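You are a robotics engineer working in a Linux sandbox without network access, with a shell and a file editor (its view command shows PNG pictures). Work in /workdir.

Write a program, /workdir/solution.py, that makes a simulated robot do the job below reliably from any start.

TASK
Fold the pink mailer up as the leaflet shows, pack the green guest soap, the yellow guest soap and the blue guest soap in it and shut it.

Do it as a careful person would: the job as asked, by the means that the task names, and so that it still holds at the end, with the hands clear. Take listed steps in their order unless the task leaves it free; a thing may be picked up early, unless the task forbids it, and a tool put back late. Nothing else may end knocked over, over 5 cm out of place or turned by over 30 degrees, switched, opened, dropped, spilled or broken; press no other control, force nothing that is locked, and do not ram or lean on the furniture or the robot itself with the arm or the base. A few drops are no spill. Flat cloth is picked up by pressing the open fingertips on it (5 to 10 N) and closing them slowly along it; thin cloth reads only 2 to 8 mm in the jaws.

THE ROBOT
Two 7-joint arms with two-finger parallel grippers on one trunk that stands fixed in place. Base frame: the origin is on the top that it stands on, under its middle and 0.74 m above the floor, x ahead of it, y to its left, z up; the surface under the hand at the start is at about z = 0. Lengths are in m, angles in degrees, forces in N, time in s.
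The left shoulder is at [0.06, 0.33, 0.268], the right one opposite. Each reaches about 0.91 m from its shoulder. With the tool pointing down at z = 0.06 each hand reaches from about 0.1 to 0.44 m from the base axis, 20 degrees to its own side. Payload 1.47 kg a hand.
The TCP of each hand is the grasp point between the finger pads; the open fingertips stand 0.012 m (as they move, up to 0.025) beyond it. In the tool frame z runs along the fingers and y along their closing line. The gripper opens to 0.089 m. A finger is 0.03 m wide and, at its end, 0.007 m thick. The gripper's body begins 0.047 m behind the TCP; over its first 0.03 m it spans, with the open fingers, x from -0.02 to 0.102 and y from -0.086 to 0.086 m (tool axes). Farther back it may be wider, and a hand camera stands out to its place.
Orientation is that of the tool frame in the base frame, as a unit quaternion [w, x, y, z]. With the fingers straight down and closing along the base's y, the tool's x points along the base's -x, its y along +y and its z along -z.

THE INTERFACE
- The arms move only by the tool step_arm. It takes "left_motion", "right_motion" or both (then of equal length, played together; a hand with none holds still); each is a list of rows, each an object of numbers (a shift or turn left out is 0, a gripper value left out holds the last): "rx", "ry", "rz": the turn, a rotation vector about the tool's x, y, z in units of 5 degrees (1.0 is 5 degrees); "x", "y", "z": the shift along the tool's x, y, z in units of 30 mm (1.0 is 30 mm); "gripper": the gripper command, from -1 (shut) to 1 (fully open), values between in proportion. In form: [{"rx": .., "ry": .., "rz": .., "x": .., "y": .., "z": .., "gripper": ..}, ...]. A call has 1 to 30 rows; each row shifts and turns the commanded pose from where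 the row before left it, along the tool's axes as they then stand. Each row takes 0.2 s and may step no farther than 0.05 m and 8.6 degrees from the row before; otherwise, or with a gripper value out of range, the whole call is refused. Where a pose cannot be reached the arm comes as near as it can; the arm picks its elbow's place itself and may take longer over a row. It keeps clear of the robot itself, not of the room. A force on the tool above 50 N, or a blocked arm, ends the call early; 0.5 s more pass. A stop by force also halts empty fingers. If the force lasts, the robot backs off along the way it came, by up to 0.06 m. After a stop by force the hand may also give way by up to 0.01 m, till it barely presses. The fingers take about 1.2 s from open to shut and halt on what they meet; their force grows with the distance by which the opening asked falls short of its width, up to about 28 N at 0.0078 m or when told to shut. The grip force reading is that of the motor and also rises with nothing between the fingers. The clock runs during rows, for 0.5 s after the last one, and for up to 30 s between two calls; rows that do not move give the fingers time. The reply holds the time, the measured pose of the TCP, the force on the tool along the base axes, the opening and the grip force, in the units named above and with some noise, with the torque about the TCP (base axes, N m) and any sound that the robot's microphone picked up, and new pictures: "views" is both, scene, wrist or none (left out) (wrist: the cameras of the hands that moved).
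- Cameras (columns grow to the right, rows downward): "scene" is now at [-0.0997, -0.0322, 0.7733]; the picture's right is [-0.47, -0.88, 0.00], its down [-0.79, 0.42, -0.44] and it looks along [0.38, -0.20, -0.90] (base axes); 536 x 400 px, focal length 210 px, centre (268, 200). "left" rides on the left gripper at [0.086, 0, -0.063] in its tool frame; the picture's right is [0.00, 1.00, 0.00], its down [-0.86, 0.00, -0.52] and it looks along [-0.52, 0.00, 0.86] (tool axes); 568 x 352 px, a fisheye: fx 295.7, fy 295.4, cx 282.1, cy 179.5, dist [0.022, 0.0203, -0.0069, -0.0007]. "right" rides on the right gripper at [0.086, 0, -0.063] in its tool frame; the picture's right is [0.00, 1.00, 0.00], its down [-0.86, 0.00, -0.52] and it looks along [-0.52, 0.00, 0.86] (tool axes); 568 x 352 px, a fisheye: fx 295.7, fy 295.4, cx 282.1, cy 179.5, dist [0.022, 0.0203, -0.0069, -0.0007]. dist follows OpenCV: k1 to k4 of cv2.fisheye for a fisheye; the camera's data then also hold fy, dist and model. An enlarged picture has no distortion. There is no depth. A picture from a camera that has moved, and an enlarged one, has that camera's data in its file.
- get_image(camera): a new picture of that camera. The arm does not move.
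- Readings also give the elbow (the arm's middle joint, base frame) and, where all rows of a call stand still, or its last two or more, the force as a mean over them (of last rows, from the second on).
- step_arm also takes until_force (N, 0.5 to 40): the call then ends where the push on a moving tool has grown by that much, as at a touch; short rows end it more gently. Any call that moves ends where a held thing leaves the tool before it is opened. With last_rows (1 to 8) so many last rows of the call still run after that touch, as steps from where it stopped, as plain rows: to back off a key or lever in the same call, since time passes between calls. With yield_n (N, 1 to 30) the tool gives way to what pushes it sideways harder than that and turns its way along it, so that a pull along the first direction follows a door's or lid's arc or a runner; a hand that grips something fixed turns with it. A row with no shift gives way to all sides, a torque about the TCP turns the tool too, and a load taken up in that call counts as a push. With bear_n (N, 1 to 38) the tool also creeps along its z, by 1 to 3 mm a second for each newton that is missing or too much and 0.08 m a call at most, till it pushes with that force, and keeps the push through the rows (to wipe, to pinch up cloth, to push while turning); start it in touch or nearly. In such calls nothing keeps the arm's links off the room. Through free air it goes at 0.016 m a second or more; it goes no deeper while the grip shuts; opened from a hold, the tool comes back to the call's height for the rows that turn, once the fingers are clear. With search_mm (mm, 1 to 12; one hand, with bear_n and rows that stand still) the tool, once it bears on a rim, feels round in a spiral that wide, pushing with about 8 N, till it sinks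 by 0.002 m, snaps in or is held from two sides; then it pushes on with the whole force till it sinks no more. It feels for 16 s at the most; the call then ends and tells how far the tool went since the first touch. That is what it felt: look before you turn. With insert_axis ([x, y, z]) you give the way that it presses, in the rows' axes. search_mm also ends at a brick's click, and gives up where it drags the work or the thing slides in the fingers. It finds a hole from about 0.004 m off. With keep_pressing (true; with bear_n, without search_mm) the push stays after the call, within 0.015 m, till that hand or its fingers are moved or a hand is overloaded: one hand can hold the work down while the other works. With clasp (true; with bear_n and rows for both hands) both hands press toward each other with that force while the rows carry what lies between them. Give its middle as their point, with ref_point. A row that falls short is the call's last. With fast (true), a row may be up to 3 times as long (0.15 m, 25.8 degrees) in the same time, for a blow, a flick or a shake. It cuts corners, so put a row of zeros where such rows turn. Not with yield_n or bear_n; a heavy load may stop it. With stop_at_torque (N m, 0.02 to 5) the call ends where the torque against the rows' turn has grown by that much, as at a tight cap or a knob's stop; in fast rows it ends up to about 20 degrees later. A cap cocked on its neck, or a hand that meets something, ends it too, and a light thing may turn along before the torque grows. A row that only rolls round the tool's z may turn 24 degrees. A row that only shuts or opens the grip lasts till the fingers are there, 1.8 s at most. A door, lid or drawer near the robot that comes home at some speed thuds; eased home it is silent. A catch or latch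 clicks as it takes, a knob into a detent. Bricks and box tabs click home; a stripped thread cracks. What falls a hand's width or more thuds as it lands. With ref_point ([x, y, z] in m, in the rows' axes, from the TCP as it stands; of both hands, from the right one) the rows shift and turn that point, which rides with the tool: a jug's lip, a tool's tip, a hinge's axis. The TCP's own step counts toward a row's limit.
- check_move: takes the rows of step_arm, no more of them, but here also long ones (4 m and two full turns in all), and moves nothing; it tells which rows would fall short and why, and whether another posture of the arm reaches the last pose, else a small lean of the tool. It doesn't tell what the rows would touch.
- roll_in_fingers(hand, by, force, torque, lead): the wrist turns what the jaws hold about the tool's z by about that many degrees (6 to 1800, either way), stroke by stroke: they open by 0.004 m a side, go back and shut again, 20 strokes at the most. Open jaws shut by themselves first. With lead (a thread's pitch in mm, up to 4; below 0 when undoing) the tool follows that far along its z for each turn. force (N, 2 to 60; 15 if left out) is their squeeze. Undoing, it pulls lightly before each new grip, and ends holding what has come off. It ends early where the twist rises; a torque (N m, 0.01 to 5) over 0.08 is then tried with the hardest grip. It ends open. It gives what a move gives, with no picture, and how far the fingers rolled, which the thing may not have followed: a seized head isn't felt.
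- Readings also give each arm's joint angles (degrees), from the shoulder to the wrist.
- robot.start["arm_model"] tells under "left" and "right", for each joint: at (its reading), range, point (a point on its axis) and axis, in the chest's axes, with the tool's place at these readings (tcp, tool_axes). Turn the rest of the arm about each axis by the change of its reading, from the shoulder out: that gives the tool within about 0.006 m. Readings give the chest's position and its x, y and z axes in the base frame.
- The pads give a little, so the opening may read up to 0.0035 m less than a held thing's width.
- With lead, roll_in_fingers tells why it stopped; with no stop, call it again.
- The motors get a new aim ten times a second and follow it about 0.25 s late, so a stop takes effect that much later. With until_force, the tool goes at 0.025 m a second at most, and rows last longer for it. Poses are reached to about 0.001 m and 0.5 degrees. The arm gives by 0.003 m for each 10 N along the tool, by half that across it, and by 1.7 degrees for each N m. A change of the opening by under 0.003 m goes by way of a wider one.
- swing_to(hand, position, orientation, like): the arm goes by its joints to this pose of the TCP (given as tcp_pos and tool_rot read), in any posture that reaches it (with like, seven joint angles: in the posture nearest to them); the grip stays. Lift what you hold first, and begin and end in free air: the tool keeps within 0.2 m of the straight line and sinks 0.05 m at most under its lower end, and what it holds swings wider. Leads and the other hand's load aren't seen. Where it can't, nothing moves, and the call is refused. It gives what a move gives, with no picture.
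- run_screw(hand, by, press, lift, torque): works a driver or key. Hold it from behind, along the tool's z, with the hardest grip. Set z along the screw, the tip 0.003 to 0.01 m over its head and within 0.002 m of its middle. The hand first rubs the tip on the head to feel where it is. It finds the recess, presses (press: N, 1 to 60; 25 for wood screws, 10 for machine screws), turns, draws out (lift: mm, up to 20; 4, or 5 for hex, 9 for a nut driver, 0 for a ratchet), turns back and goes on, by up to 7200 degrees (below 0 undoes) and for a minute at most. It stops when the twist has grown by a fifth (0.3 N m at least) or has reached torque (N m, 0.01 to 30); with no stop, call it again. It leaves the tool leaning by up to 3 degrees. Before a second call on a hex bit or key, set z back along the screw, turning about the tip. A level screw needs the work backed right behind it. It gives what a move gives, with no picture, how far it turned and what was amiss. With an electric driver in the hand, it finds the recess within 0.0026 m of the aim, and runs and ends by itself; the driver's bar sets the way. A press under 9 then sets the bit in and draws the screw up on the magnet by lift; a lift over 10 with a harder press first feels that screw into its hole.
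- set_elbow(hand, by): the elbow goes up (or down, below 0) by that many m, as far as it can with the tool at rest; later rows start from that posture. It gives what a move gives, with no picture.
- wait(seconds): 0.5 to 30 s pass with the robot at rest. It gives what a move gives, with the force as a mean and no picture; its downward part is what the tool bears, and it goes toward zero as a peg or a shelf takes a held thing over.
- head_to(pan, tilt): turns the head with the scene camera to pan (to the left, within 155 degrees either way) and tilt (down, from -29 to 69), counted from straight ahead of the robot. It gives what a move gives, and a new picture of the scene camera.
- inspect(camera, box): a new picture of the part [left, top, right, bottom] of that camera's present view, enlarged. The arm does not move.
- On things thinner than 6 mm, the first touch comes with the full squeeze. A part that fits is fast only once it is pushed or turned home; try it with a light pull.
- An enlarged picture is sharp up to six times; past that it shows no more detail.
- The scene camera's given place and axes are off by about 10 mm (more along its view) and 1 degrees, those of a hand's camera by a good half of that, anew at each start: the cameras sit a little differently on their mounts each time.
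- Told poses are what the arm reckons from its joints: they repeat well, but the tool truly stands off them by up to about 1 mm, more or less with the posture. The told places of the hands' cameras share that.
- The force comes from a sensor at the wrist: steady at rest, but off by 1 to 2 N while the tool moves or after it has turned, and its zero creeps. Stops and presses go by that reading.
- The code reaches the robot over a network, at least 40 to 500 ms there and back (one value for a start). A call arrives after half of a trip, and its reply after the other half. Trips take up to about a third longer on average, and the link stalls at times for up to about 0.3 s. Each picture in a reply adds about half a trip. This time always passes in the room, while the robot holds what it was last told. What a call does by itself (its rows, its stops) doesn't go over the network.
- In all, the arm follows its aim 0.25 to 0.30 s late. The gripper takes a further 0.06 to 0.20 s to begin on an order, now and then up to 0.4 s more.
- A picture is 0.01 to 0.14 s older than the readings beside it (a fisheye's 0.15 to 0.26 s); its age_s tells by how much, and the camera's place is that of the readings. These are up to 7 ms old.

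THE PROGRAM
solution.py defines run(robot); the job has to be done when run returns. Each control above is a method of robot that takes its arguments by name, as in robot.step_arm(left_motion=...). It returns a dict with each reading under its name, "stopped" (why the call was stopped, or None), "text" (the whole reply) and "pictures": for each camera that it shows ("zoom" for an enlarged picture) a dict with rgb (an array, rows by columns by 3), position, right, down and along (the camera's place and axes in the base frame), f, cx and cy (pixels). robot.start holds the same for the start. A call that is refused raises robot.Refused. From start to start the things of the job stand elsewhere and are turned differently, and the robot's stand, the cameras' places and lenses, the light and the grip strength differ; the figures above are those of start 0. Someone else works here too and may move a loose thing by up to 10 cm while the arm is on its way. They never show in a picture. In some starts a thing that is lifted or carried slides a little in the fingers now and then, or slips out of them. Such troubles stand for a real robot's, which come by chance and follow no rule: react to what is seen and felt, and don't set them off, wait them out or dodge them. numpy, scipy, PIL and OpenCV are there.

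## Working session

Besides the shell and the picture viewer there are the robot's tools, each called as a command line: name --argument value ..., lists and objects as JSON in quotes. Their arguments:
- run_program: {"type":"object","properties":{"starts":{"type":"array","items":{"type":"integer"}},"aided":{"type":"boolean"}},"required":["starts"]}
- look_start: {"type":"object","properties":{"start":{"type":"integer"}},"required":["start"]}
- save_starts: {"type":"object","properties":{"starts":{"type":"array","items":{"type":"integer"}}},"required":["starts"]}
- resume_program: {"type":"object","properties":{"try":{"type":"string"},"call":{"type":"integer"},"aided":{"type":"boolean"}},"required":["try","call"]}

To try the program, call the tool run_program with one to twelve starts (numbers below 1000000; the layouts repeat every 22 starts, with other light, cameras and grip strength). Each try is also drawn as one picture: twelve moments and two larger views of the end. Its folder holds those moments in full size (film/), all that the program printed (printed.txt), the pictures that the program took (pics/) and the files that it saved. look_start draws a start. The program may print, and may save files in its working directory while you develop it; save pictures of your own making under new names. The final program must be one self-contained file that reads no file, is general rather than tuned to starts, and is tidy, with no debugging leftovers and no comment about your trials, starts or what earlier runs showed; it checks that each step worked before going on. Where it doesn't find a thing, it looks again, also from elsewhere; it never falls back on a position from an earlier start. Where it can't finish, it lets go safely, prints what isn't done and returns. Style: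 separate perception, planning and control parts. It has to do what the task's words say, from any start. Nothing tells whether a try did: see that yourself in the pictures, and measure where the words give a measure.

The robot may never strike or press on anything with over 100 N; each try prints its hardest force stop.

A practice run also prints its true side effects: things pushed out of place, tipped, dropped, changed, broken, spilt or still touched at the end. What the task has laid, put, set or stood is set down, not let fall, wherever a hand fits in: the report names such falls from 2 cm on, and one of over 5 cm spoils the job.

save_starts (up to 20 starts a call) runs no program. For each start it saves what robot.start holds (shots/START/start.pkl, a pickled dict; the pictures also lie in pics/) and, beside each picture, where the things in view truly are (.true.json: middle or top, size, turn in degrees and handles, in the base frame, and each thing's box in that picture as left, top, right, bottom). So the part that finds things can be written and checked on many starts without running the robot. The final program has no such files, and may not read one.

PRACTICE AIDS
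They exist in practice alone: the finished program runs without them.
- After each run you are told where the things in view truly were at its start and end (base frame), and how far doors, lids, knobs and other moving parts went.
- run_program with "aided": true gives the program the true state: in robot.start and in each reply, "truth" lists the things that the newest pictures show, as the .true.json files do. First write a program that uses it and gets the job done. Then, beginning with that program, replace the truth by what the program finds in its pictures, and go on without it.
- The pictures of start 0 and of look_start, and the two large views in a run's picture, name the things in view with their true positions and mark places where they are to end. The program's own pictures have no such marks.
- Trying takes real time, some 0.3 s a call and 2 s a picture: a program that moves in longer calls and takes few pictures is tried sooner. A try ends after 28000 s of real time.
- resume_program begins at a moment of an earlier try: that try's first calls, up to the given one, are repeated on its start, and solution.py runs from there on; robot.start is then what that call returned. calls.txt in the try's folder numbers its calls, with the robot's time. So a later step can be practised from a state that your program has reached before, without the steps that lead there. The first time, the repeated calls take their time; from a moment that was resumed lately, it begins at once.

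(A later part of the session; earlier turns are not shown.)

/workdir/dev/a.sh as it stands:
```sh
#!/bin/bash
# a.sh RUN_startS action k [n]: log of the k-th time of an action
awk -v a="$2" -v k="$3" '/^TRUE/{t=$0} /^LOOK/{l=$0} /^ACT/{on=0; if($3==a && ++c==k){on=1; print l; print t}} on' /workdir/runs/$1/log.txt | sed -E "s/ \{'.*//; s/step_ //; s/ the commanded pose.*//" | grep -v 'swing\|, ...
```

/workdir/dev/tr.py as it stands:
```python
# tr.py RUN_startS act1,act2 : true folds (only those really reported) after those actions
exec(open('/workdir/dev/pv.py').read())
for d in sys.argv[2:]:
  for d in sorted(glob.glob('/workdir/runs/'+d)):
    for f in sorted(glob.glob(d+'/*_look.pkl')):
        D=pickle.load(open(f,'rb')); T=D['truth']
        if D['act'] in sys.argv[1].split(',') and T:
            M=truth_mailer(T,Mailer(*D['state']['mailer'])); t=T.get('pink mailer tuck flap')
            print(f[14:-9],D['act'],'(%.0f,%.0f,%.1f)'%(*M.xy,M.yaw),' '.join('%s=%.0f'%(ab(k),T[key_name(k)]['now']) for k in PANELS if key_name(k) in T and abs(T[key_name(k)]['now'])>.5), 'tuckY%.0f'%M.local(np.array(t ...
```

```bash
cd /workdir && dev/a.sh 096_start2 fold_lid 1 20; dev/a.sh 096_start2 tuck_in 1 30; dev/a.sh 096_start2 tuck_in 2 30; python3 dev/tr.py fold_lid,tuck_in '09[0-9]*'
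```

```text
LOOK #758 (279,-135,-89.5) F=90 B=85 L=5 T=47 lFE=90 lBE=91 lW=99 lO=88 lT=86 lI=90 rFE=90 rBE=91 rW=96 rO=89 rT=87 rI=90 1.6s
TRUE      (279,-135,-89.6) F=87 B=87 T=48 lFE=90 lBE=91 lW=96 lO=88 lT=86 lI=90 rFE=90 rBE=91 rW=94 rO=89 rT=87 rI=92
ACT #758 fold_lid [1]
  #761 t1615 l[-112.0,-3.1,109.1] F[0,0,0] g0.0 r[105.3,24.8,330.2] F[0,0,0] g0.0 
  #763 t1617 l[-111.3,-2.8,63.3] F[1,0,0] g0.0 r[105.4,24.8,330.2] F[0,0,0] g0.0 
  #764 t1622 l[-108.9,-2.1,51.8] F[-10,-7,31] g0.0 r[105.3,24.8,330.3] F[0,0,0] g0.0 
  #766 t1627 l[-108.3,-1.6,51.8] F[-9,-7,30] g0.0 r[-26.1,83.7,250.4] F[0,0,0] g0.0 
  #767 t1629 l[-108.3,-1.6,51.8] F[-8,-6,30] g0.0 r[-25.5,83.3,142.1] F[0,0,0] g0.0 
  #768 t1635 l[-107.8,-1.2,51.9] F[-7,-6,30] g0.0 r[-24.9,-9.3,89.6] F[0,1,3] g0.0 
  #769 t1639 l[-107.7,-1.1,51.9] F[-6,-5,28] g0.0 r[-24.6,48.2,138.5] F[0,0,0] g0.0 
  #770 t1641 l[-107.6,-1.0,51.9] F[-6,-5,28] g0.0 r[-24.7,47.3,250.1] F[0,0,0] g0.0 
  #771 t1643 l[-107.5,-0.8,51.8] F[-5,-5,28] g0.0 r[147.7,55.0,249.3] F[0,0,0] g0.0 
  #772 t1646 l[-112.4,-3.8,250.2] F[1,-1,0] g0.0 r[146.7,55.0,249.2] F[0,0,0] g0.0 
  #773 t1650 l[-414.7,60.4,250.2] F[0,-1,0] g0.0 r[146.7,55.0,249.2] F[0,0,0] g0.0 
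LOOK #779 (281,-138,-89.9) F=91 B=85 L=45 T=31 lFE=90 lBE=91 lW=99 lO=87 lT=86 lI=90 rFE=90 rBE=91 rW=96 rO=89 rT=87 rI=90 1.5s
TRUE      (281,-138,-89.9) F=87 B=91 L=33 T=48 lFE=90 lBE=91 lW=96 lO=87 lT=86 lI=90 rFE=90 rBE=91 rW=94 rO=90 rT=87 rI=92
LOOK #779 (281,-138,-89.9) F=91 B=85 L=45 T=31 lFE=90 lBE=91 lW=99 lO=87 lT=86 lI=90 rFE=90 rBE=91 rW=96 rO=89 rT=87 rI=90 1.5s
TRUE      (281,-138,-89.9) F=87 B=91 L=33 T=48 lFE=90 lBE=91 lW=96 lO=87 lT=86 lI=90 rFE=90 rBE=91 rW=94 rO=90 rT=87 rI=92
ACT #779 tuck_in [1]
  #782 t1666 l[-111.5,-2.9,108.7] F[0,-1,0] g0.0 r[102.0,24.1,330.2] F[0,0,0] g0.0 
  #784 t1668 l[-111.7,-2.8,63.2] F[1,-1,0] g0.0 r[102.0,24.1,330.2] F[0,0,0] g0.0 
  #785 t1673 l[-107.3,-0.4,52.1] F[-6,-6,29] g0.0 r[102.0,24.1,330.3] F[0,0,0] g0.0 
  #786 t1674 l[-107.2,-0.3,52.1] F[-6,-6,29] g0.0 r[102.4,24.0,330.2] F[0,0,0] g44.9 
  #788 t1680 l[-106.9,-0.1,52.2] F[-4,-4,27] g0.0 r[-10.0,-16.0,250.5] F[0,0,0] g44.9 
  #789 t1681 l[-106.8,-0.0,52.1] F[-4,-4,27] g0.0 r[-10.3,-15.6,159.5] F[0,0,1] g44.9 
  #790 t1688 l[-106.6,0.3,52.1] F[-3,-3,26] g0.0 r[-10.0,-7.4,75.7] F[2,0,4] g46.8 
  #791 t1690 l[-106.4,0.2,52.0] F[-3,-3,26] g0.0 r[-9.8,-27.2,63.9] F[0,-2,3] g50.1 
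  #792 t1691 l[-106.8,-0.2,52.5] F[-2,-2,3] g0.0 r[-10.5,-26.1,64.8] F[0,1,3] g47.6 stopped in row 1 (right hand): the held thing left the tool;
  #793 t1693 l[-106.7,0.0,52.1] F[-3,-4,27] g0.0 r[-10.5,-26.2,64.5] F[0,1,4] g46.4 
  #794 t1695 l[-106.6,-0.0,52.5] F[0,-1,2] g0.0 r[-9.5,-28.2,69.7] F[-1,0,3] g44.5 stopped in row 4 (right hand): the held thing left the tool;
  #795 t1697 l[-106.6,0.1,52.0] F[-1,-3,27] g0.0 r[-9.1,-28.3,69.5] F[-1,1,3] g44.9 
  #796 t1700 l[-106.6,0.2,52.0] F[-1,-3,26] g0.0 r[-9.4,-27.3,248.5] F[0,0,1] g44.5 
  #797 t1702 l[-106.6,0.3,52.0] F[-1,-3,27] g0.0 r[144.2,54.2,248.5] F[0,0,0] g44.5 
  #798 t1705 l[-113.2,-4.1,249.4] F[1,-1,0] g0.0 r[143.7,54.2,248.5] F[0,0,0] g44.5 
  #799 t1709 l[-419.5,55.4,250.3] F[1,-1,0] g0.0 r[143.7,54.2,248.5] F[0,0,0] g44.5 
LOOK #806 (280,-142,-90.8) F=92 B=85 L=51 T=57 lFE=90 lBE=91 lW=99 lO=87 lT=86 lI=90 rFE=90 rBE=91 rW=96 rO=89 rT=87 rI=90 1.7s
TRUE      (280,-142,-90.7) F=85 B=91 L=40 T=69 lFE=90 lBE=91 lW=96 lO=87 lT=86 lI=90 rFE=89 rBE=91 rW=94 rO=90 rT=87 rI=92
LOOK #806 (280,-142,-90.8) F=92 B=85 L=51 T=57 lFE=90 lBE=91 lW=99 lO=87 lT=86 lI=90 rFE=90 rBE=91 rW=96 rO=89 rT=87 rI=90 1.7s
TRUE      (280,-142,-90.7) F=85 B=91 L=40 T=69 lFE=90 lBE=91 lW=96 lO=87 lT=86 lI=90 rFE=89 rBE=91 rW=94 rO=90 rT=87 rI=92
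ACT #806 tuck_in [1]
  #809 t1727 l[-111.6,-2.4,107.6] F[1,-1,0] g0.0 r[97.7,25.9,329.9] F[0,0,0] g0.0 
  #810 t1728 l[-111.3,-3.0,108.8] F[0,-1,0] g0.0 r[97.8,26.0,329.8] F[0,0,0] g0.0 
  #812 t1730 l[-110.6,-3.0,63.9] F[0,-1,0] g0.0 r[97.8,25.9,329.9] F[0,0,0] g0.0 
  #813 t1735 l[-107.9,-1.2,52.1] F[-6,-5,26] g0.0 r[97.8,25.9,329.9] F[0,0,0] g0.0 
  #814 t1736 l[-107.8,-1.2,52.1] F[-6,-5,26] g0.0 r[98.0,25.8,330.7] F[0,0,0] g44.9 
  #816 t1742 l[-107.5,-0.8,52.0] F[-5,-4,26] g0.0 r[-10.3,-24.7,250.1] F[0,0,0] g44.9 
  #817 t1744 l[-107.5,-0.7,52.0] F[-4,-4,26] g0.0 r[-10.4,-23.9,135.2] F[0,0,0] g44.9 
  #818 t1750 l[-107.2,-0.1,52.1] F[-4,-3,24] g0.0 r[-10.4,-6.8,74.9] F[2,-1,4] g46.4 
  #819 t1752 l[-107.1,-0.1,52.1] F[-3,-3,24] g0.0 r[-11.2,-24.9,65.6] F[-1,1,3] g46.8 
  #820 t1754 l[-107.3,-0.1,52.5] F[0,-1,2] g0.0 r[-10.9,-26.4,69.1] F[-1,0,3] g45.2 stopped in row 3 (right hand): the held thing left the tool;
  #821 t1756 l[-107.0,0.1,52.0] F[-2,-4,27] g0.0 r[-10.7,-26.3,68.9] F[-2,1,3] g45.2 
  #822 t1758 l[-107.0,0.2,52.0] F[-2,-4,27] g0.0 r[-8.8,-27.4,248.3] F[0,0,0] g44.9 
  #823 t1761 l[-107.0,0.3,52.0] F[-2,-3,26] g0.0 r[139.7,57.2,248.6] F[0,0,0] g44.9 
  #824 t1764 l[-113.1,-4.6,249.5] F[0,-1,0] g0.0 r[139.7,57.3,248.6] F[0,0,0] g44.9 
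  #825 t1767 l[-423.5,49.6,249.7] F[1,-1,0] g0.0 r[139.7,57.3,248.6] F[0,0,0] g44.9 
LOOK #832 (282,-145,-91.5) F=93 B=91 L=41 T=71 lFE=90 lBE=91 lW=99 lO=88 lT=86 lI=90 rFE=90 rBE=91 rW=96 rO=89 rT=87 rI=90 1.5s
TRUE      (282,-145,-91.7) F=84 B=91 L=41 T=73 lFE=90 lBE=91 lW=96 lO=88 lT=86 lI=90 rFE=89 rBE=91 rW=94 rO=90 rT=87 rI=92
096_start2/0779 fold_lid (281,-138,-89.9) F=87 B=91 L=33 T=48 lW=96 rW=94 rO=90 rT=87 rI=92 tuckY-29
096_start2/0806 tuck_in (280,-142,-90.7) F=85 B=91 L=40 T=69 lW=96 rFE=89 rW=94 rO=90 rT=87 rI=92 tuckY-37
096_start2/0832 tuck_in (282,-145,-91.7) F=84 B=91 L=41 T=73 lW=96 rFE=89 rW=94 rO=90 rT=87 rI=92 tuckY-38
096_start2/0857 tuck_in (284,-149,-91.4) F=84 B=91 L=44 T=73 lW=96 rFE=89 rW=94 rO=90 rT=87 rI=92 tuckY-40
096_start2/0881 tuck_in (287,-152,-92.1) F=84 B=91 L=44 T=73 lW=96 rFE=89 rW=94 rO=90 rT=87 rI=92 tuckY-42
096_start8/0953 fold_lid (280,139,-89.9) F=88 B=91 L=33 T=49 lW=94 lO=90 lT=89 lI=90 rW=95 rT=86 tuckY-28
096_start8/0977 tuck_in (282,143,-89.7) F=88 B=91 L=74 T=100 lW=94 lO=90 lT=89 lI=90 rFE=90 rW=95 rO=90 rT=86 rI=93 tuckY-47
```

```bash
cd /workdir && dev/a.sh 096_start8 tuck_in 1 30; ls runs/096_start2 | tail -30 | tr '\n' ' '; ls runs/096_start2/film; python3 dev/tr.py tuck_in '0[0-9][0-9]*' | tail -20
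```

```text
LOOK #953 (281,138,-89.9) F=91 B=92 L=32 T=47 lFE=90 lBE=90 lW=99 lO=89 lT=86 lI=90 rFE=90 rBE=90 rW=97 rO=88 rT=86 rI=90 2.3s
TRUE      (280,139,-89.9) F=88 B=91 L=33 T=49 lFE=90 lBE=90 lW=94 lO=90 lT=89 lI=90 rFE=90 rBE=90 rW=95 rO=88 rT=86 rI=90
ACT #953 tuck_in [-1]
  #956 t1965 l[-101.6,23.9,329.9] F[-3,0,5] g0.0 r[111.2,-3.3,108.2] F[-3,6,-1] g0.0 
  #958 t1966 l[-101.6,23.9,329.9] F[-4,1,5] g0.0 r[111.5,-3.2,62.9] F[-3,6,-1] g0.0 
  #959 t1972 l[-101.6,23.9,329.9] F[-3,0,5] g0.0 r[108.0,-1.2,51.4] F[4,0,26] g0.0 
  #960 t1973 l[-101.8,23.8,329.7] F[-3,0,5] g45.2 r[107.9,-1.1,51.3] F[3,1,25] g0.0 
  #962 t1979 l[10.0,-16.3,250.1] F[-3,0,4] g45.2 r[107.7,-0.8,51.4] F[2,2,23] g0.0 
  #963 t1980 l[9.7,-16.1,158.8] F[-3,0,4] g44.9 r[107.6,-0.7,51.4] F[2,2,25] g0.0 
  #964 t1981 l[10.7,-16.1,160.2] F[-3,0,4] g45.2 r[107.6,-0.7,51.3] F[2,3,24] g0.0 
  #965 t1988 l[10.8,-15.3,74.7] F[-3,-3,7] g46.0 r[107.1,-0.0,51.4] F[0,3,24] g0.0 
  #966 t1990 l[11.3,-31.7,65.3] F[-3,4,7] g44.5 r[107.0,-0.0,51.4] F[0,3,24] g0.0 
  #967 t1992 l[10.2,-34.8,250.1] F[-3,0,4] g45.6 r[107.0,0.1,51.4] F[0,4,23] g0.0 
  #968 t1995 l[-143.3,54.6,250.3] F[-2,0,3] g45.6 r[107.0,0.1,51.4] F[0,4,23] g0.0 
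  #969 t1998 l[-142.9,54.6,250.2] F[-2,0,3] g45.6 r[112.1,-5.2,250.7] F[-3,6,-1] g0.0 
  #970 t2001 l[-142.9,54.6,250.2] F[-1,0,3] g45.6 r[419.0,53.2,250.0] F[-2,4,0] g0.0 
  #971 t2003 l[-143.0,54.5,250.0] F[-2,0,3] g0.0 r[418.6,53.5,250.2] F[-2,4,0] g0.0 
LOOK #977 (284,142,-89.8) F=92 B=92 L=74 T=102 lFE=90 lBE=90 lW=99 lO=89 lT=86 lI=90 rFE=90 rBE=90 rW=97 rO=88 rT=86 rI=90 1.6s
TRUE      (282,143,-89.7) F=88 B=91 L=74 T=100 lFE=90 lBE=90 lW=94 lO=90 lT=89 lI=90 rFE=90 rBE=90 rW=95 rO=90 rT=86 rI=93
0648_look.pkl 0653_confirm.pkl 0668_look.pkl 0673_confirm.pkl 0693_look.pkl 0698_confirm.pkl 0712_look.pkl 0716_confirm.pkl 0738_look.pkl 0742_confirm.pkl 0758_look.pkl 0762_confirm.pkl 0779_look.pkl 0783_confirm.pkl 0806_look.pkl 0811_confirm.pkl 0832_look.pkl 0836_confirm.pkl 0857_look.pkl 0862_confirm.pkl 0881_look.pkl calls.txt film film.png joints.txt log.txt pics printed.txt solution.py survey.pkl 00_0s.png
01_74s.png
02_178s.png
03_375s.png
04_550s.png
05_776s.png
06_979s.png
07_1174s.png
08_1343s.png
09_1508s.png
10_1718s.png
11_1891s.png
080_start16/0900 tuck_in (249,-138,-89.4) F=88 B=91 L=36 T=62 lW=94 lT=86 lI=94 rW=95 rO=90 rT=85 rI=94 tuckY-33
080_start16/0920 tuck_in (250,-140,-89.6) F=88 B=91 L=36 T=65 lW=94 lT=86 lI=94 rO=90 rT=85 rI=94 tuckY-32
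080_start16/0940 tuck_in (251,-141,-89.6) F=88 B=91 L=36 T=66 lW=94 lT=86 lI=93 rFE=89 rO=90 rT=85 rI=94 tuckY-32
080_start16/0958 tuck_in (252,-143,-89.2) F=88 B=91 L=36 T=66 lW=94 lT=86 lI=93 rFE=89 rO=90 rT=85 rI=94 tuckY-31
082_start16/0906 tuck_in (244,-138,-90.4) F=83 B=91 L=71 T=98 lW=94 lT=86 lI=94 rFE=89 rW=95 rO=90 rT=85 rI=94 tuckY-49
087_start1/0812 tuck_in (251,-142,-90.2) F=88 B=91 L=74 T=100 lFE=90 lW=90 lO=90 lT=87 lI=92 rW=94 rO=90 rT=87 rI=92 tuckY-48
087_start16/0813 tuck_in (252,-145,-90.0) F=88 B=91 L=74 T=100 lW=91 lO=90 lT=87 lI=92 rFE=89 rW=96 rO=90 rT=86 rI=93 tuckY-48
088_start0/0833 tuck_in (250,-140,-89.8) F=89 B=91 L=74 T=101 lFE=90 lW=95 lO=90 lT=86 lI=93 rW=97 rO=90 rT=86 rI=93 tuckY-47
096_start2/0806 tuck_in (280,-142,-90.7) F=85 B=91 L=40 T=69 lW=96 rFE=89 rW=94 rO=90 rT=87 rI=92 tuckY-37
096_start2/0832 tuck_in (282,-145,-91.7) F=84 B=91 L=41 T=73 lW=96 rFE=89 rW=94 rO=90 rT=87 rI=92 tuckY-38
096_start2/0857 tuck_in (284,-149,-91.4) F=84 B=91 L=44 T=73 lW=96 rFE=89 rW=94 rO=90 rT=87 rI=92 tuckY-40
096_start2/0881 tuck_in (287,-152,-92.1) F=84 B=91 L=44 T=73 lW=96 rFE=89 rW=94 rO=90 rT=87 rI=92 tuckY-42
096_start8/0977 tuck_in (282,143,-89.7) F=88 B=91 L=74 T=100 lW=94 lO=90 lT=89 lI=90 rFE=90 rW=95 rO=90 rT=86 rI=93 tuckY-47
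```

```bash
cd /workdir && python3 dev/show.py runs/096_start2/0779_look.pkl runs/096_start2/0832_look.pkl; cat dev/show.py | head -30
```

```text
exec(open('/workdir/dev/pv.py').read())
ims=[]
for f in sys.argv[1:]:
    D=pickle.load(open(f,'rb')); r=[cv2.resize(pic(p)['rgb'],(int(p and 568),400 if c=='scene' else 352))[:,:,::-1] for c,p in D['pics'][:3]]; r=[x[-352:] if len(x)==352 else cv2.resize(x,(472,352)) for x in r]; ims.append(np.hstack(r))
w=max(i.shape[1] for i in ims); cv2.imwrite('/tmp/m.png',np.vstack([np.pad(i,((0,0),(0,w-i.shape[1]),(0,0))) for i in ims]))
```

View /tmp/m.png

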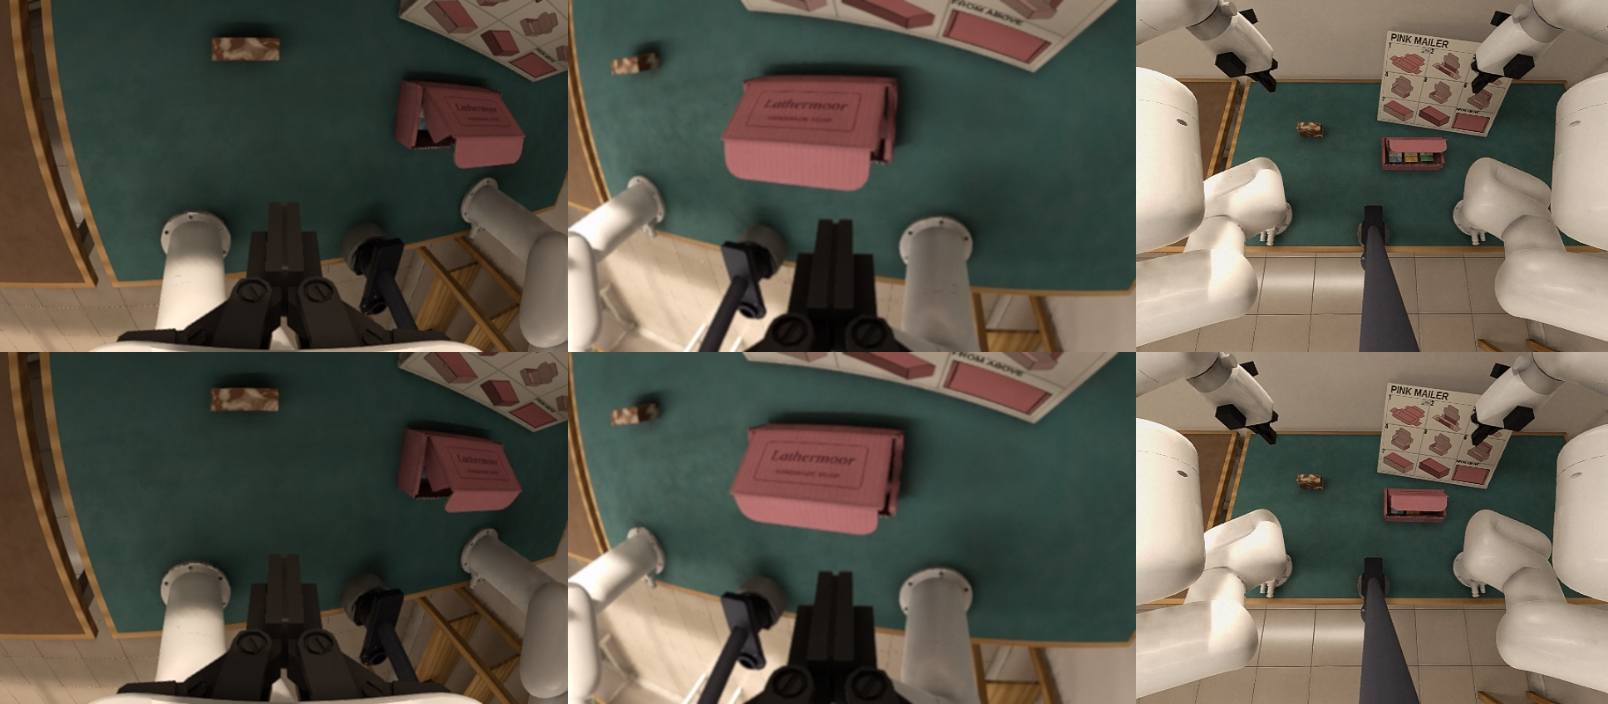

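```bash
cd /workdir && dev/a.sh 096_start2 tuck_in 3 16 | cut -c1-150; dev/a.sh 096_start2 tuck_in 4 16| cut -c1-150; for r in 087_start1 087_start16 088_start0; do dev/a.sh $r tuck_in 1 14 | sed -n '1,2p;8,12p' | cut -c1-130; done
```

```text
LOOK #832 (282,-145,-91.5) F=93 B=91 L=41 T=71 lFE=90 lBE=91 lW=99 lO=88 lT=86 lI=90 rFE=90 rBE=91 rW=96 rO=89 rT=87 rI=90 1.5s
TRUE      (282,-145,-91.7) F=84 B=91 L=41 T=73 lFE=90 lBE=91 lW=96 lO=88 lT=86 lI=90 rFE=89 rBE=91 rW=94 rO=90 rT=87 rI=92
ACT #832 tuck_in [1]
  #835 t1786 l[-111.7,-3.1,108.8] F[1,0,0] g0.0 r[94.2,24.9,330.2] F[0,0,0] g0.0 
  #837 t1787 l[-111.7,-2.5,63.7] F[0,-1,0] g0.0 r[94.3,24.9,330.2] F[0,0,0] g0.0 
  #838 t1793 l[-107.5,-0.2,51.7] F[-6,-6,29] g0.0 r[94.2,24.9,330.2] F[0,0,0] g0.0 
  #839 t1794 l[-107.4,-0.2,51.7] F[-6,-6,29] g0.0 r[94.4,25.5,329.9] F[0,0,0] g44.9 
  #841 t1800 l[-107.2,0.1,51.7] F[-5,-4,28] g0.0 r[-10.3,-24.8,250.0] F[0,0,0] g44.9 
  #842 t1801 l[-107.1,0.2,51.7] F[-5,-4,28] g0.0 r[-9.8,-25.4,133.0] F[0,0,0] g44.9 
  #843 t1808 l[-106.9,0.5,51.9] F[-4,-4,27] g0.0 r[-10.4,-13.5,74.7] F[0,0,2] g46.4 
  #844 t1810 l[-107.0,0.3,52.3] F[-1,-1,2] g0.0 r[-9.7,-30.8,64.4] F[0,0,2] g45.2 stopped in row 8 (right hand): the held thing left the tool;
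  #845 t1812 l[-107.0,0.5,51.7] F[-2,-4,27] g0.0 r[-9.8,-30.4,64.3] F[0,0,2] g45.2 
  #846 t1813 l[-106.9,0.5,51.7] F[-2,-4,27] g0.0 r[-10.2,-32.1,64.9] F[1,2,3] g45.6 
  #847 t1816 l[-106.9,0.6,51.6] F[-2,-2,27] g0.0 r[-9.7,-32.4,250.4] F[0,0,1] g44.9 
  #848 t1819 l[-106.8,0.7,51.6] F[-2,-2,27] g0.0 r[135.4,57.8,249.6] F[0,0,0] g44.9 
  #849 t1821 l[-113.3,-3.7,249.0] F[1,-1,0] g0.0 r[135.4,57.7,249.5] F[0,0,0] g44.9 
LOOK #857 (284,-149,-91.7) F=92 B=92 L=43 T=73 lFE=90 lBE=91 lW=99 lO=87 lT=85 lI=90 rFE=90 rBE=91 rW=96 rO=89 rT=86 rI=90 1.9s
TRUE      (284,-149,-91.4) F=84 B=91 L=44 T=73 lFE=90 lBE=91 lW=96 lO=87 lT=85 lI=90 rFE=89 rBE=91 rW=94 rO=90 rT=87 rI=92
ACT #857 tuck_in [1]
  #860 t1844 l[-111.9,-2.1,108.1] F[0,0,0] g0.0 r[90.6,22.7,329.5] F[0,0,0] g0.0 
  #861 t1845 l[-110.7,-3.6,109.2] F[0,0,0] g0.0 r[90.6,22.8,329.4] F[0,0,1] g0.0 
  #863 t1846 l[-110.7,-3.7,63.2] F[1,-1,0] g0.0 r[90.6,22.7,329.5] F[0,0,0] g0.0 
  #864 t1852 l[-108.3,-2.2,52.0] F[-8,-7,28] g0.0 r[90.6,22.7,329.6] F[0,0,0] g0.0 
  #865 t1853 l[-108.2,-2.1,52.0] F[-8,-6,28] g0.0 r[90.6,23.2,329.8] F[0,0,1] g44.9 
  #867 t1859 l[-107.8,-1.6,52.0] F[-7,-5,27] g0.0 r[-10.5,-28.6,250.1] F[0,0,0] g44.9 
  #868 t1860 l[-107.8,-1.1,51.8] F[-6,-5,27] g0.0 r[-9.8,-28.0,127.6] F[0,0,0] g44.9 
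  #869 t1867 l[-107.3,-0.7,51.7] F[-5,-4,26] g0.0 r[-10.4,-14.4,74.6] F[1,0,2] g46.4 
  #870 t1869 l[-107.2,-0.6,51.7] F[-5,-4,26] g0.0 r[-10.2,-33.2,64.2] F[-1,2,3] g45.2 
  #871 t1872 l[-107.0,-0.6,51.9] F[-4,-4,26] g0.0 r[-10.0,-34.8,249.8] F[0,0,0] g44.9 
  #872 t1874 l[-106.9,-0.6,51.9] F[-3,-4,25] g0.0 r[131.1,55.0,249.5] F[0,0,0] g44.9 
  #873 t1878 l[-110.1,-5.5,250.3] F[1,0,0] g0.0 r[131.2,54.8,250.2] F[0,0,0] g44.9 
  #874 t1881 l[-429.3,37.4,251.3] F[0,0,0] g0.0 r[131.2,54.7,250.2] F[0,0,1] g44.9 
LOOK #789 (250,-140,-89.9) F=93 B=92 L=32 T=49 lFE=90 lBE=91 lW=101 lO=87 lT=86 lI=90 rFE=90 rBE=85 rW=99 rO=89 rT=86 rI=90 2.1s
TRUE      (249,-138,-90.1) F=88 B=91 L=33 T=51 lFE=90 lBE=91 lW=90 lO=87 lT=87 lI=90 rFE=90 rBE=85 rW=94 rO=90 rT=87 rI=92
  #798 t1736 l[-107.0,-0.8,52.5] F[-6,-3,27] g0.0 r[-9.9,-16.1,250.0] F[0,-2,-2] g44.8 
  #799 t1737 l[-107.0,-0.8,52.5] F[-6,-3,27] g0.0 r[-10.3,-15.2,159.2] F[0,-2,-2] g44.8 
  #800 t1744 l[-106.5,-0.3,52.5] F[-5,-2,26] g0.0 r[-9.8,-15.2,74.1] F[0,-5,0] g45.6 
  #801 t1746 l[-106.4,-0.3,52.5] F[-5,-2,26] g0.0 r[-10.0,-31.9,64.7] F[0,2,0] g45.6 
  #802 t1749 l[-106.3,-0.1,52.5] F[-5,-2,26] g0.0 r[-10.0,-34.0,249.8] F[0,-2,-2] g44.8 
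LOOK #788 (251,-141,-89.6) F=90 B=92 L=30 T=51 lFE=90 lBE=91 lW=101 lO=87 lT=86 lI=90 rFE=90 rBE=91 rW=99 rO=89 rT=86 rI=90 2.5s
TRUE      (250,-141,-89.5) F=88 B=91 L=31 T=54 lFE=90 lBE=91 lW=91 lO=87 lT=86 lI=90 rFE=90 rBE=91 rW=96 rO=90 rT=86 rI=93
  #797 t1947 l[-107.0,-1.2,52.4] F[-6,-3,27] g0.0 r[-10.5,-13.8,250.5] F[0,2,0] g45.3 
  #798 t1948 l[-106.9,-1.2,52.4] F[-6,-3,27] g0.0 r[-9.5,-12.9,160.5] F[0,1,0] g45.3 
  #799 t1955 l[-106.6,-0.9,52.1] F[-5,-2,26] g0.0 r[-10.3,-14.3,74.5] F[1,1,4] g47.1 
  #800 t1958 l[-106.1,-1.3,53.0] F[-2,-1,4] g0.0 r[-9.8,-30.6,65.2] F[0,2,2] g45.3 stopped in row 8 (right hand): the held thing l
  #801 t1960 l[-105.6,-1.1,52.5] F[-3,-4,27] g0.0 r[-10.1,-30.6,65.2] F[1,2,2] g45.3 
LOOK #806 (250,-137,-89.5) F=95 B=92 L=31 T=50 lFE=90 lBE=85 lW=99 lO=89 lT=98 lI=90 rFE=90 rBE=91 rW=102 rO=89 rT=86 rI=90 1.4s
TRUE      (249,-138,-89.6) F=89 B=91 L=31 T=53 lFE=90 lBE=85 lW=95 lO=89 lT=86 lI=90 rFE=90 rBE=91 rW=97 rO=90 rT=86 rI=93
  #814 t2094 l[-108.5,-1.8,52.1] F[-12,-5,26] g0.0 r[103.6,53.3,330.4] F[-2,-7,2] g0.0 
  #815 t2096 l[-108.4,-1.7,52.1] F[-11,-5,26] g0.0 r[103.7,53.7,330.2] F[-2,-7,2] g44.8 
  #817 t2102 l[-107.9,-1.4,52.0] F[-10,-4,25] g0.0 r[-9.4,-14.3,250.2] F[-2,-5,1] g44.8 
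  #818 t2104 l[-107.8,-1.3,52.0] F[-9,-4,24] g0.0 r[-10.1,-13.3,160.6] F[-2,-5,2] g44.8 
  #819 t2105 l[-107.7,-1.3,52.0] F[-9,-4,24] g0.0 r[-10.1,-14.5,158.6] F[-2,-5,1] g44.8 
```

```bash
cd /workdir && sed -n 1,250p src/b_perception.py
```

```text
# ======================================================================================================
# Perception: from pictures to the mailer, the soaps and the free table
# ======================================================================================================

def ramp(values, zero, one):
    return np.clip((values - zero) / (one - zero), 0, 1)


def lookup(image, pixels):
    """The image's values at any array of (column, row) places; zero outside it."""
    return ndimage.map_coordinates(image, [pixels[..., 1], pixels[..., 0]], order=1)


class View:
    """One picture with its camera, and maps of its colours; hues count from that of the green mat."""

    def __init__(self, camera, picture):
        self.camera = camera
        self.told_place = np.array(picture["position"]) * 1000
        self.told_axes = np.array([picture["right"], picture["down"], picture["along"]])
        self.told_focal = np.array([picture["f"], picture.get("fy", picture["f"])])
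        self.centre = np.array([picture["cx"], picture["cy"]]) - 0.5
        self.fisheye = picture["dist"] if picture.get("model") == "fisheye" else None
        self.correct(np.zeros(7))

        red, green, blue = np.moveaxis(cv2.GaussianBlur(np.float32(picture["rgb"]), (0, 0), 0.7) + 4, 2, 0)
        warm, cold = np.log(red / green), np.log(blue / green)
        greenish = (warm < -0.15) & (green > 30)
        mat_hue = (np.median(warm[greenish]), np.median(cold[greenish])) if greenish.mean() > 0.02 else (-0.38, -0.06)
        warm, cold, light = warm - mat_hue[0], cold - mat_hue[1], (red + green + blue) / 3
        lit, bright = ramp(light, 20, 32), ramp(light, 40, 60)
        self.mat = lit * ramp(warm, 0.24, 0.14) * ramp(abs(cold), 0.15, 0.09)
        self.pink = lit * ramp(warm, 0.54, 0.66) * ramp(cold, -0.12, -0.03)
        self.paper = bright * ramp(abs(warm - 0.43), 0.18, 0.11) * ramp(abs(cold + 0.07), 0.16, 0.09)
        self.wrapper = {
            "green": bright * ramp(cold, -0.07, -0.15) * ramp(abs(warm - 0.2), 0.2, 0.12),
            "yellow": bright * ramp(cold, -0.17, -0.3) * ramp(warm, 0.26, 0.36),
            "blue": bright * ramp(cold, 0.03, 0.1) * ramp(abs(warm - 0.22), 0.2, 0.12)}
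        self.card = 1.3 * self.pink - 0.7 * self.mat - 0.3 * ramp(light, 35, 60)
        self.telling = np.ones_like(self.card)
        self.redness = red * math.exp(-mat_hue[0] - 0.42) + 0.5 * blue * math.exp(-mat_hue[1]) - 1.5 * green

    def correct(self, error):
        """Takes in how the camera sits off its told place (3), is turned (3) and magnifies (1, per cent)."""
        self.place = self.told_place + error[:3] @ self.told_axes
        self.axes = turn(error[3:6]) @ self.told_axes
        self.focal = self.told_focal * (1 + error[6] / 100)

    def projection(self):
        return np.array([[self.focal[0], 0, self.centre[0]], [0, self.focal[1], self.centre[1]], [0, 0, 1]]) @ self.axes

    def discount(self, earlier, blank):
        """Sets aside what was pink and no part of the blank in an earlier view from here, as the leaflet's drawings."""
        beside = cv2.dilate(silhouette(earlier, blank.panel_frames()), np.ones((11, 11))) == 0
        decoys = cv2.dilate(np.float32(beside & (earlier.pink > 0.5)), np.ones((3, 3)))
        self.telling = 1 - cv2.warpPerspective(decoys, self.projection() @ np.linalg.inv(earlier.projection()),
                                               self.card.shape[::-1])
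        self.card = np.minimum(self.card, self.telling)

    def pixels(self, points):
        seen = (points - self.place) @ self.axes.T
        if self.fisheye is None:
            scale = 1 / np.maximum(seen[..., 2], 1)
        else:
            radius = np.hypot(seen[..., 0], seen[..., 1]) + 1e-9
            angle = np.minimum(np.arctan2(radius, seen[..., 2]), 1.5)
            scale = angle * np.polyval([*self.fisheye[::-1], 1], angle ** 2) / radius
        return self.centre + self.focal * seen[..., :2] * scale[..., None]


def outline_marks(outline, spacing=8):
    """Evenly spaced points on an outline, and each again a little way along it."""
    marks = []
    for a, b in zip(outline, np.roll(outline, -1, 0)):
        length = np.linalg.norm(b - a)
        count = int(length / spacing)
        marks += [[a + (b - a) * ((k + 0.5) / count + step / length) for step in (0, 1)] for k in range(count)]
    return np.array(marks)


MARKS = {name: outline_marks(panel[3]) for name, panel in PANELS.items()}


def outlines(frames):
    return [PANELS[name][3] @ axes[:, :2].T + origin for name, (axes, origin) in frames.items()]


def silhouette(view, frames):
    corners = outlines(frames)
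    pixels = np.int32(view.pixels(np.vstack(corners)) * 16)
    mask = np.zeros(view.pink.shape, np.uint8)
    for polygon in np.split(pixels, np.cumsum(list(map(len, corners)))[:-1]):
        cv2.fillPoly(mask, [polygon], 1, shift=4)
    return mask


def overlap(views, mailer):
    """How well the mailer's silhouette covers pink and nothing else."""
    frames = mailer.panel_frames()
    masks = [silhouette(view, frames) for view in views]
    return sum(cv2.mean(view.card, mask)[0] * cv2.countNonZero(mask) for view, mask in zip(views, masks))


def is_recognised(views, mailer):
    """Whether the silhouette covers mostly pink, and hardly any of the mat."""
    masks = [silhouette(view, mailer.panel_frames()) > 0 for view in views]
    pink, mat = np.hstack([[(view.pink * view.telling)[mask], view.mat[mask]] for view, mask in zip(views, masks)])
    return len(pink) > 2000 and pink.mean() > 0.55 and mat.mean() < 0.06


def climb(score, values, steps, rounds):
    """Pattern search for the values that score best, halving the steps each round."""
    values, best = np.array(values, float), score(values)
    for scale in 0.5 ** np.arange(rounds):
        moved = True
        while moved:
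            moved = False
            for step in np.vstack([np.diag(steps), -np.diag(steps)]) * scale:
                while (trial := score(values + step)) > best:
                    values, best, moved = values + step, trial, True
    return best, values


class Contour:
    """Where a view shows the edges of the mailer's silhouette, looked for within `reach` pixels."""

    def __init__(self, view, mailer, reach):
        self.view, frames = view, mailer.panel_frames()
        marks = self._marks(frames, 0)
        along = marks[:, 1] - marks[:, 0]
        normals = along[:, ::-1] * [1, -1] / (np.linalg.norm(along, axis=1, keepdims=True) + 1e-9)

        def across(image, offsets):
            return lookup(image, marks[:, None, 0] + normals[:, None] * np.asarray(offsets)[..., None])

        covered = across(np.float32(silhouette(view, frames)), [-5, -2.5, 2.5, 5])
        before, behind = covered[:, :2].max(1), covered[:, 2:].max(1)
        normals[behind > before] *= -1
        self.faces = np.sign(((self._marks(frames, 1) - marks)[:, 0] * normals).sum(1))[:, None, None]
        offsets = np.arange(-reach - 2, reach + 2.1, 0.5)
        fall = across(view.redness, offsets - 1) - across(view.redness, offsets + 1)
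        border = across(view.pink, offsets - 2.5) * (1 - across(view.pink, offsets + 2.5)) > 0.5
        border &= across(view.telling, offsets - 1) * across(view.telling, offsets + 4) > 0.5
        peak = np.argmax(fall * border * (1 - 0.5 * (offsets / (reach + 2)) ** 2), 1)
        top = fall[np.arange(len(peak)), peak][:, None]
        weights = np.maximum(fall - top / 2, 0) * (abs(offsets - offsets[peak][:, None]) <= 2) + 1e-9
        found = (weights * offsets).sum(1) / weights.sum(1)
        self.kept = (np.minimum(before, behind) < 0.1) & border[np.arange(len(peak)), peak] & (top[:, 0] > 3)
        self.normals, self.found = normals[self.kept], (marks[:, 0] + normals * found[:, None])[self.kept]

    def _marks(self, frames, faces):
        """The pixels of the marks on the card's inner (1) or outer (-1) face."""
        points = np.vstack([MARKS[name] @ axes[:, :2].T + origin for name, (axes, origin) in frames.items()])
        inward = np.repeat([axes[:, 2] for axes, _ in frames.values()], list(map(len, MARKS.values())), 0)
        return self.view.pixels(points + HALF_CARD * faces * inward[:, None])

    def misses(self, frames):
        return ((self._marks(frames, self.faces)[self.kept, 0] - self.found) * self.normals).sum(1)


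def fit_contours(views, build, values, spreads, reaches):
    """Fits the values, from which `build` makes a mailer, to the contours; `spreads` say how far each may be off."""
    prior = values = np.array(values, float)
    for reach in reaches:
        mailer = build(values)
        contours = [Contour(view, mailer, reach) for view in views]

        def misses(trial):
            frames = build(trial).panel_frames()
            return np.concatenate([contour.misses(frames) for contour in contours])

        start = misses(values)
        slopes = np.transpose([misses(values + step) - start for step in np.diag(spreads) / 100]) * 100
        change = np.zeros(len(values))
        for _ in range(5):
            weights = 1 / (1 + ((start + slopes @ change) / (0.25 * reach)) ** 2)
            change = np.linalg.solve(slopes.T * weights @ slopes + 2 * np.eye(len(values)),
                                     -slopes.T @ (weights * start) - 2 * (values - prior) / spreads)
        values = values + change * spreads
    return values


def find_flat_blank(views):
    """The flat blank's rough place, with no hint."""
    def blank(values):
        return Mailer(*(values[:2] - spin(values[2]) @ [0, 55]), values[2])

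    tries = [climb(lambda values: overlap(views, blank(values)), [150, 0, yaw], [48, 48, 16], 4)
             for yaw in range(0, 360, 45)]
    return blank(max(tries, key=lambda one: one[0])[1])


def place_mailer(views, mailer):
    """The score and the mailer, folded as it is, at the place nearby that matches best."""
    score, place = climb(lambda values: overlap(views, Mailer(*values, mailer.folds)),
                         [*mailer.xy, mailer.yaw], [24, 24, 8], 4)
    return score, Mailer(*place, mailer.folds)


def search_mailer(views, shapes, spots):
    """The mailer's rough place: near where one of its possible shapes lies, or at any of the spots."""
    guesses = [shape.moved(place) for shape in shapes for place in shapes]
    elsewhere = [Mailer(*spot, shapes[0].yaw, shapes[0].folds) for spot in spots]
    starts = [max(group, key=lambda guess: overlap(views, guess)) for group in (guesses, elsewhere)]
    return max((place_mailer(views, start) for start in starts), key=lambda found: found[0])[1]


def read_folds(views, before, expected):
    """The mailer's exact place and folds after an action that may or may not have come to what was expected."""
    loose = [name for name in PANELS if expected.folds[name] != before.folds[name] or name == "lid"]

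    def score(mailer):
        surprises = {name: min(abs(fold - expected.folds[name]), abs(fold - before.folds[name]) + 15)
                     for name, fold in mailer.folds.items()}
        return overlap(views, mailer) - sum(3 * by + 200 * (name not in loose) for name, by in surprises.items() if by)

    def scan(mailer, names):
        for name in names:
            folds = [mailer.folds[name], expected.folds[name], before.folds[name], *range(-6, 121, 12)]
            for step in (6, 3, 1.5, 0):
                mailer = max((mailer.folded({name: fold}) for fold in folds), key=score)
                folds = mailer.folds[name] + np.array([0, -step, step])
        return place_mailer(views, mailer)[1]

    def build(values):
        return Mailer(*values[:3], zip(creased, values[3:]))

    mailer = scan(max((scan(shape, loose) for shape in (expected, before)), key=score), list(PANELS)[1:])
    creased = [name for name in PANELS if abs(mailer.folds[name]) > 3.5 or name == "lid"]
    sure = [name not in (*loose, "front", "back") and mailer.folds[name] == before.folds[name] for name in creased]
    return build(fit_contours(views, build, [*mailer.xy, mailer.yaw, *map(mailer.folds.get, creased)],
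                              np.array([8, 8, 3, *np.where(sure, 1.5, 6)]), (5, 3, 3)))


def calibrate(views, blank):
    """Finds each camera's mounting error from views of the flat blank from several sides."""
    cameras = sorted({view.camera for view in views})

    def errors(values):
        return dict(zip(cameras, np.reshape(values[3:], (-1, 7))))

    def build(values):
        for view in views:
            view.correct(errors(values)[view.camera])
        return Mailer(*values[:3])

    spreads = [[12, 12, 20, 1.2, 1.2, 1.2, 0.5] if camera == "scene" else [7, 7, 10, 0.7, 0.7, 0.7, 0.5]
               for camera in cameras]
```

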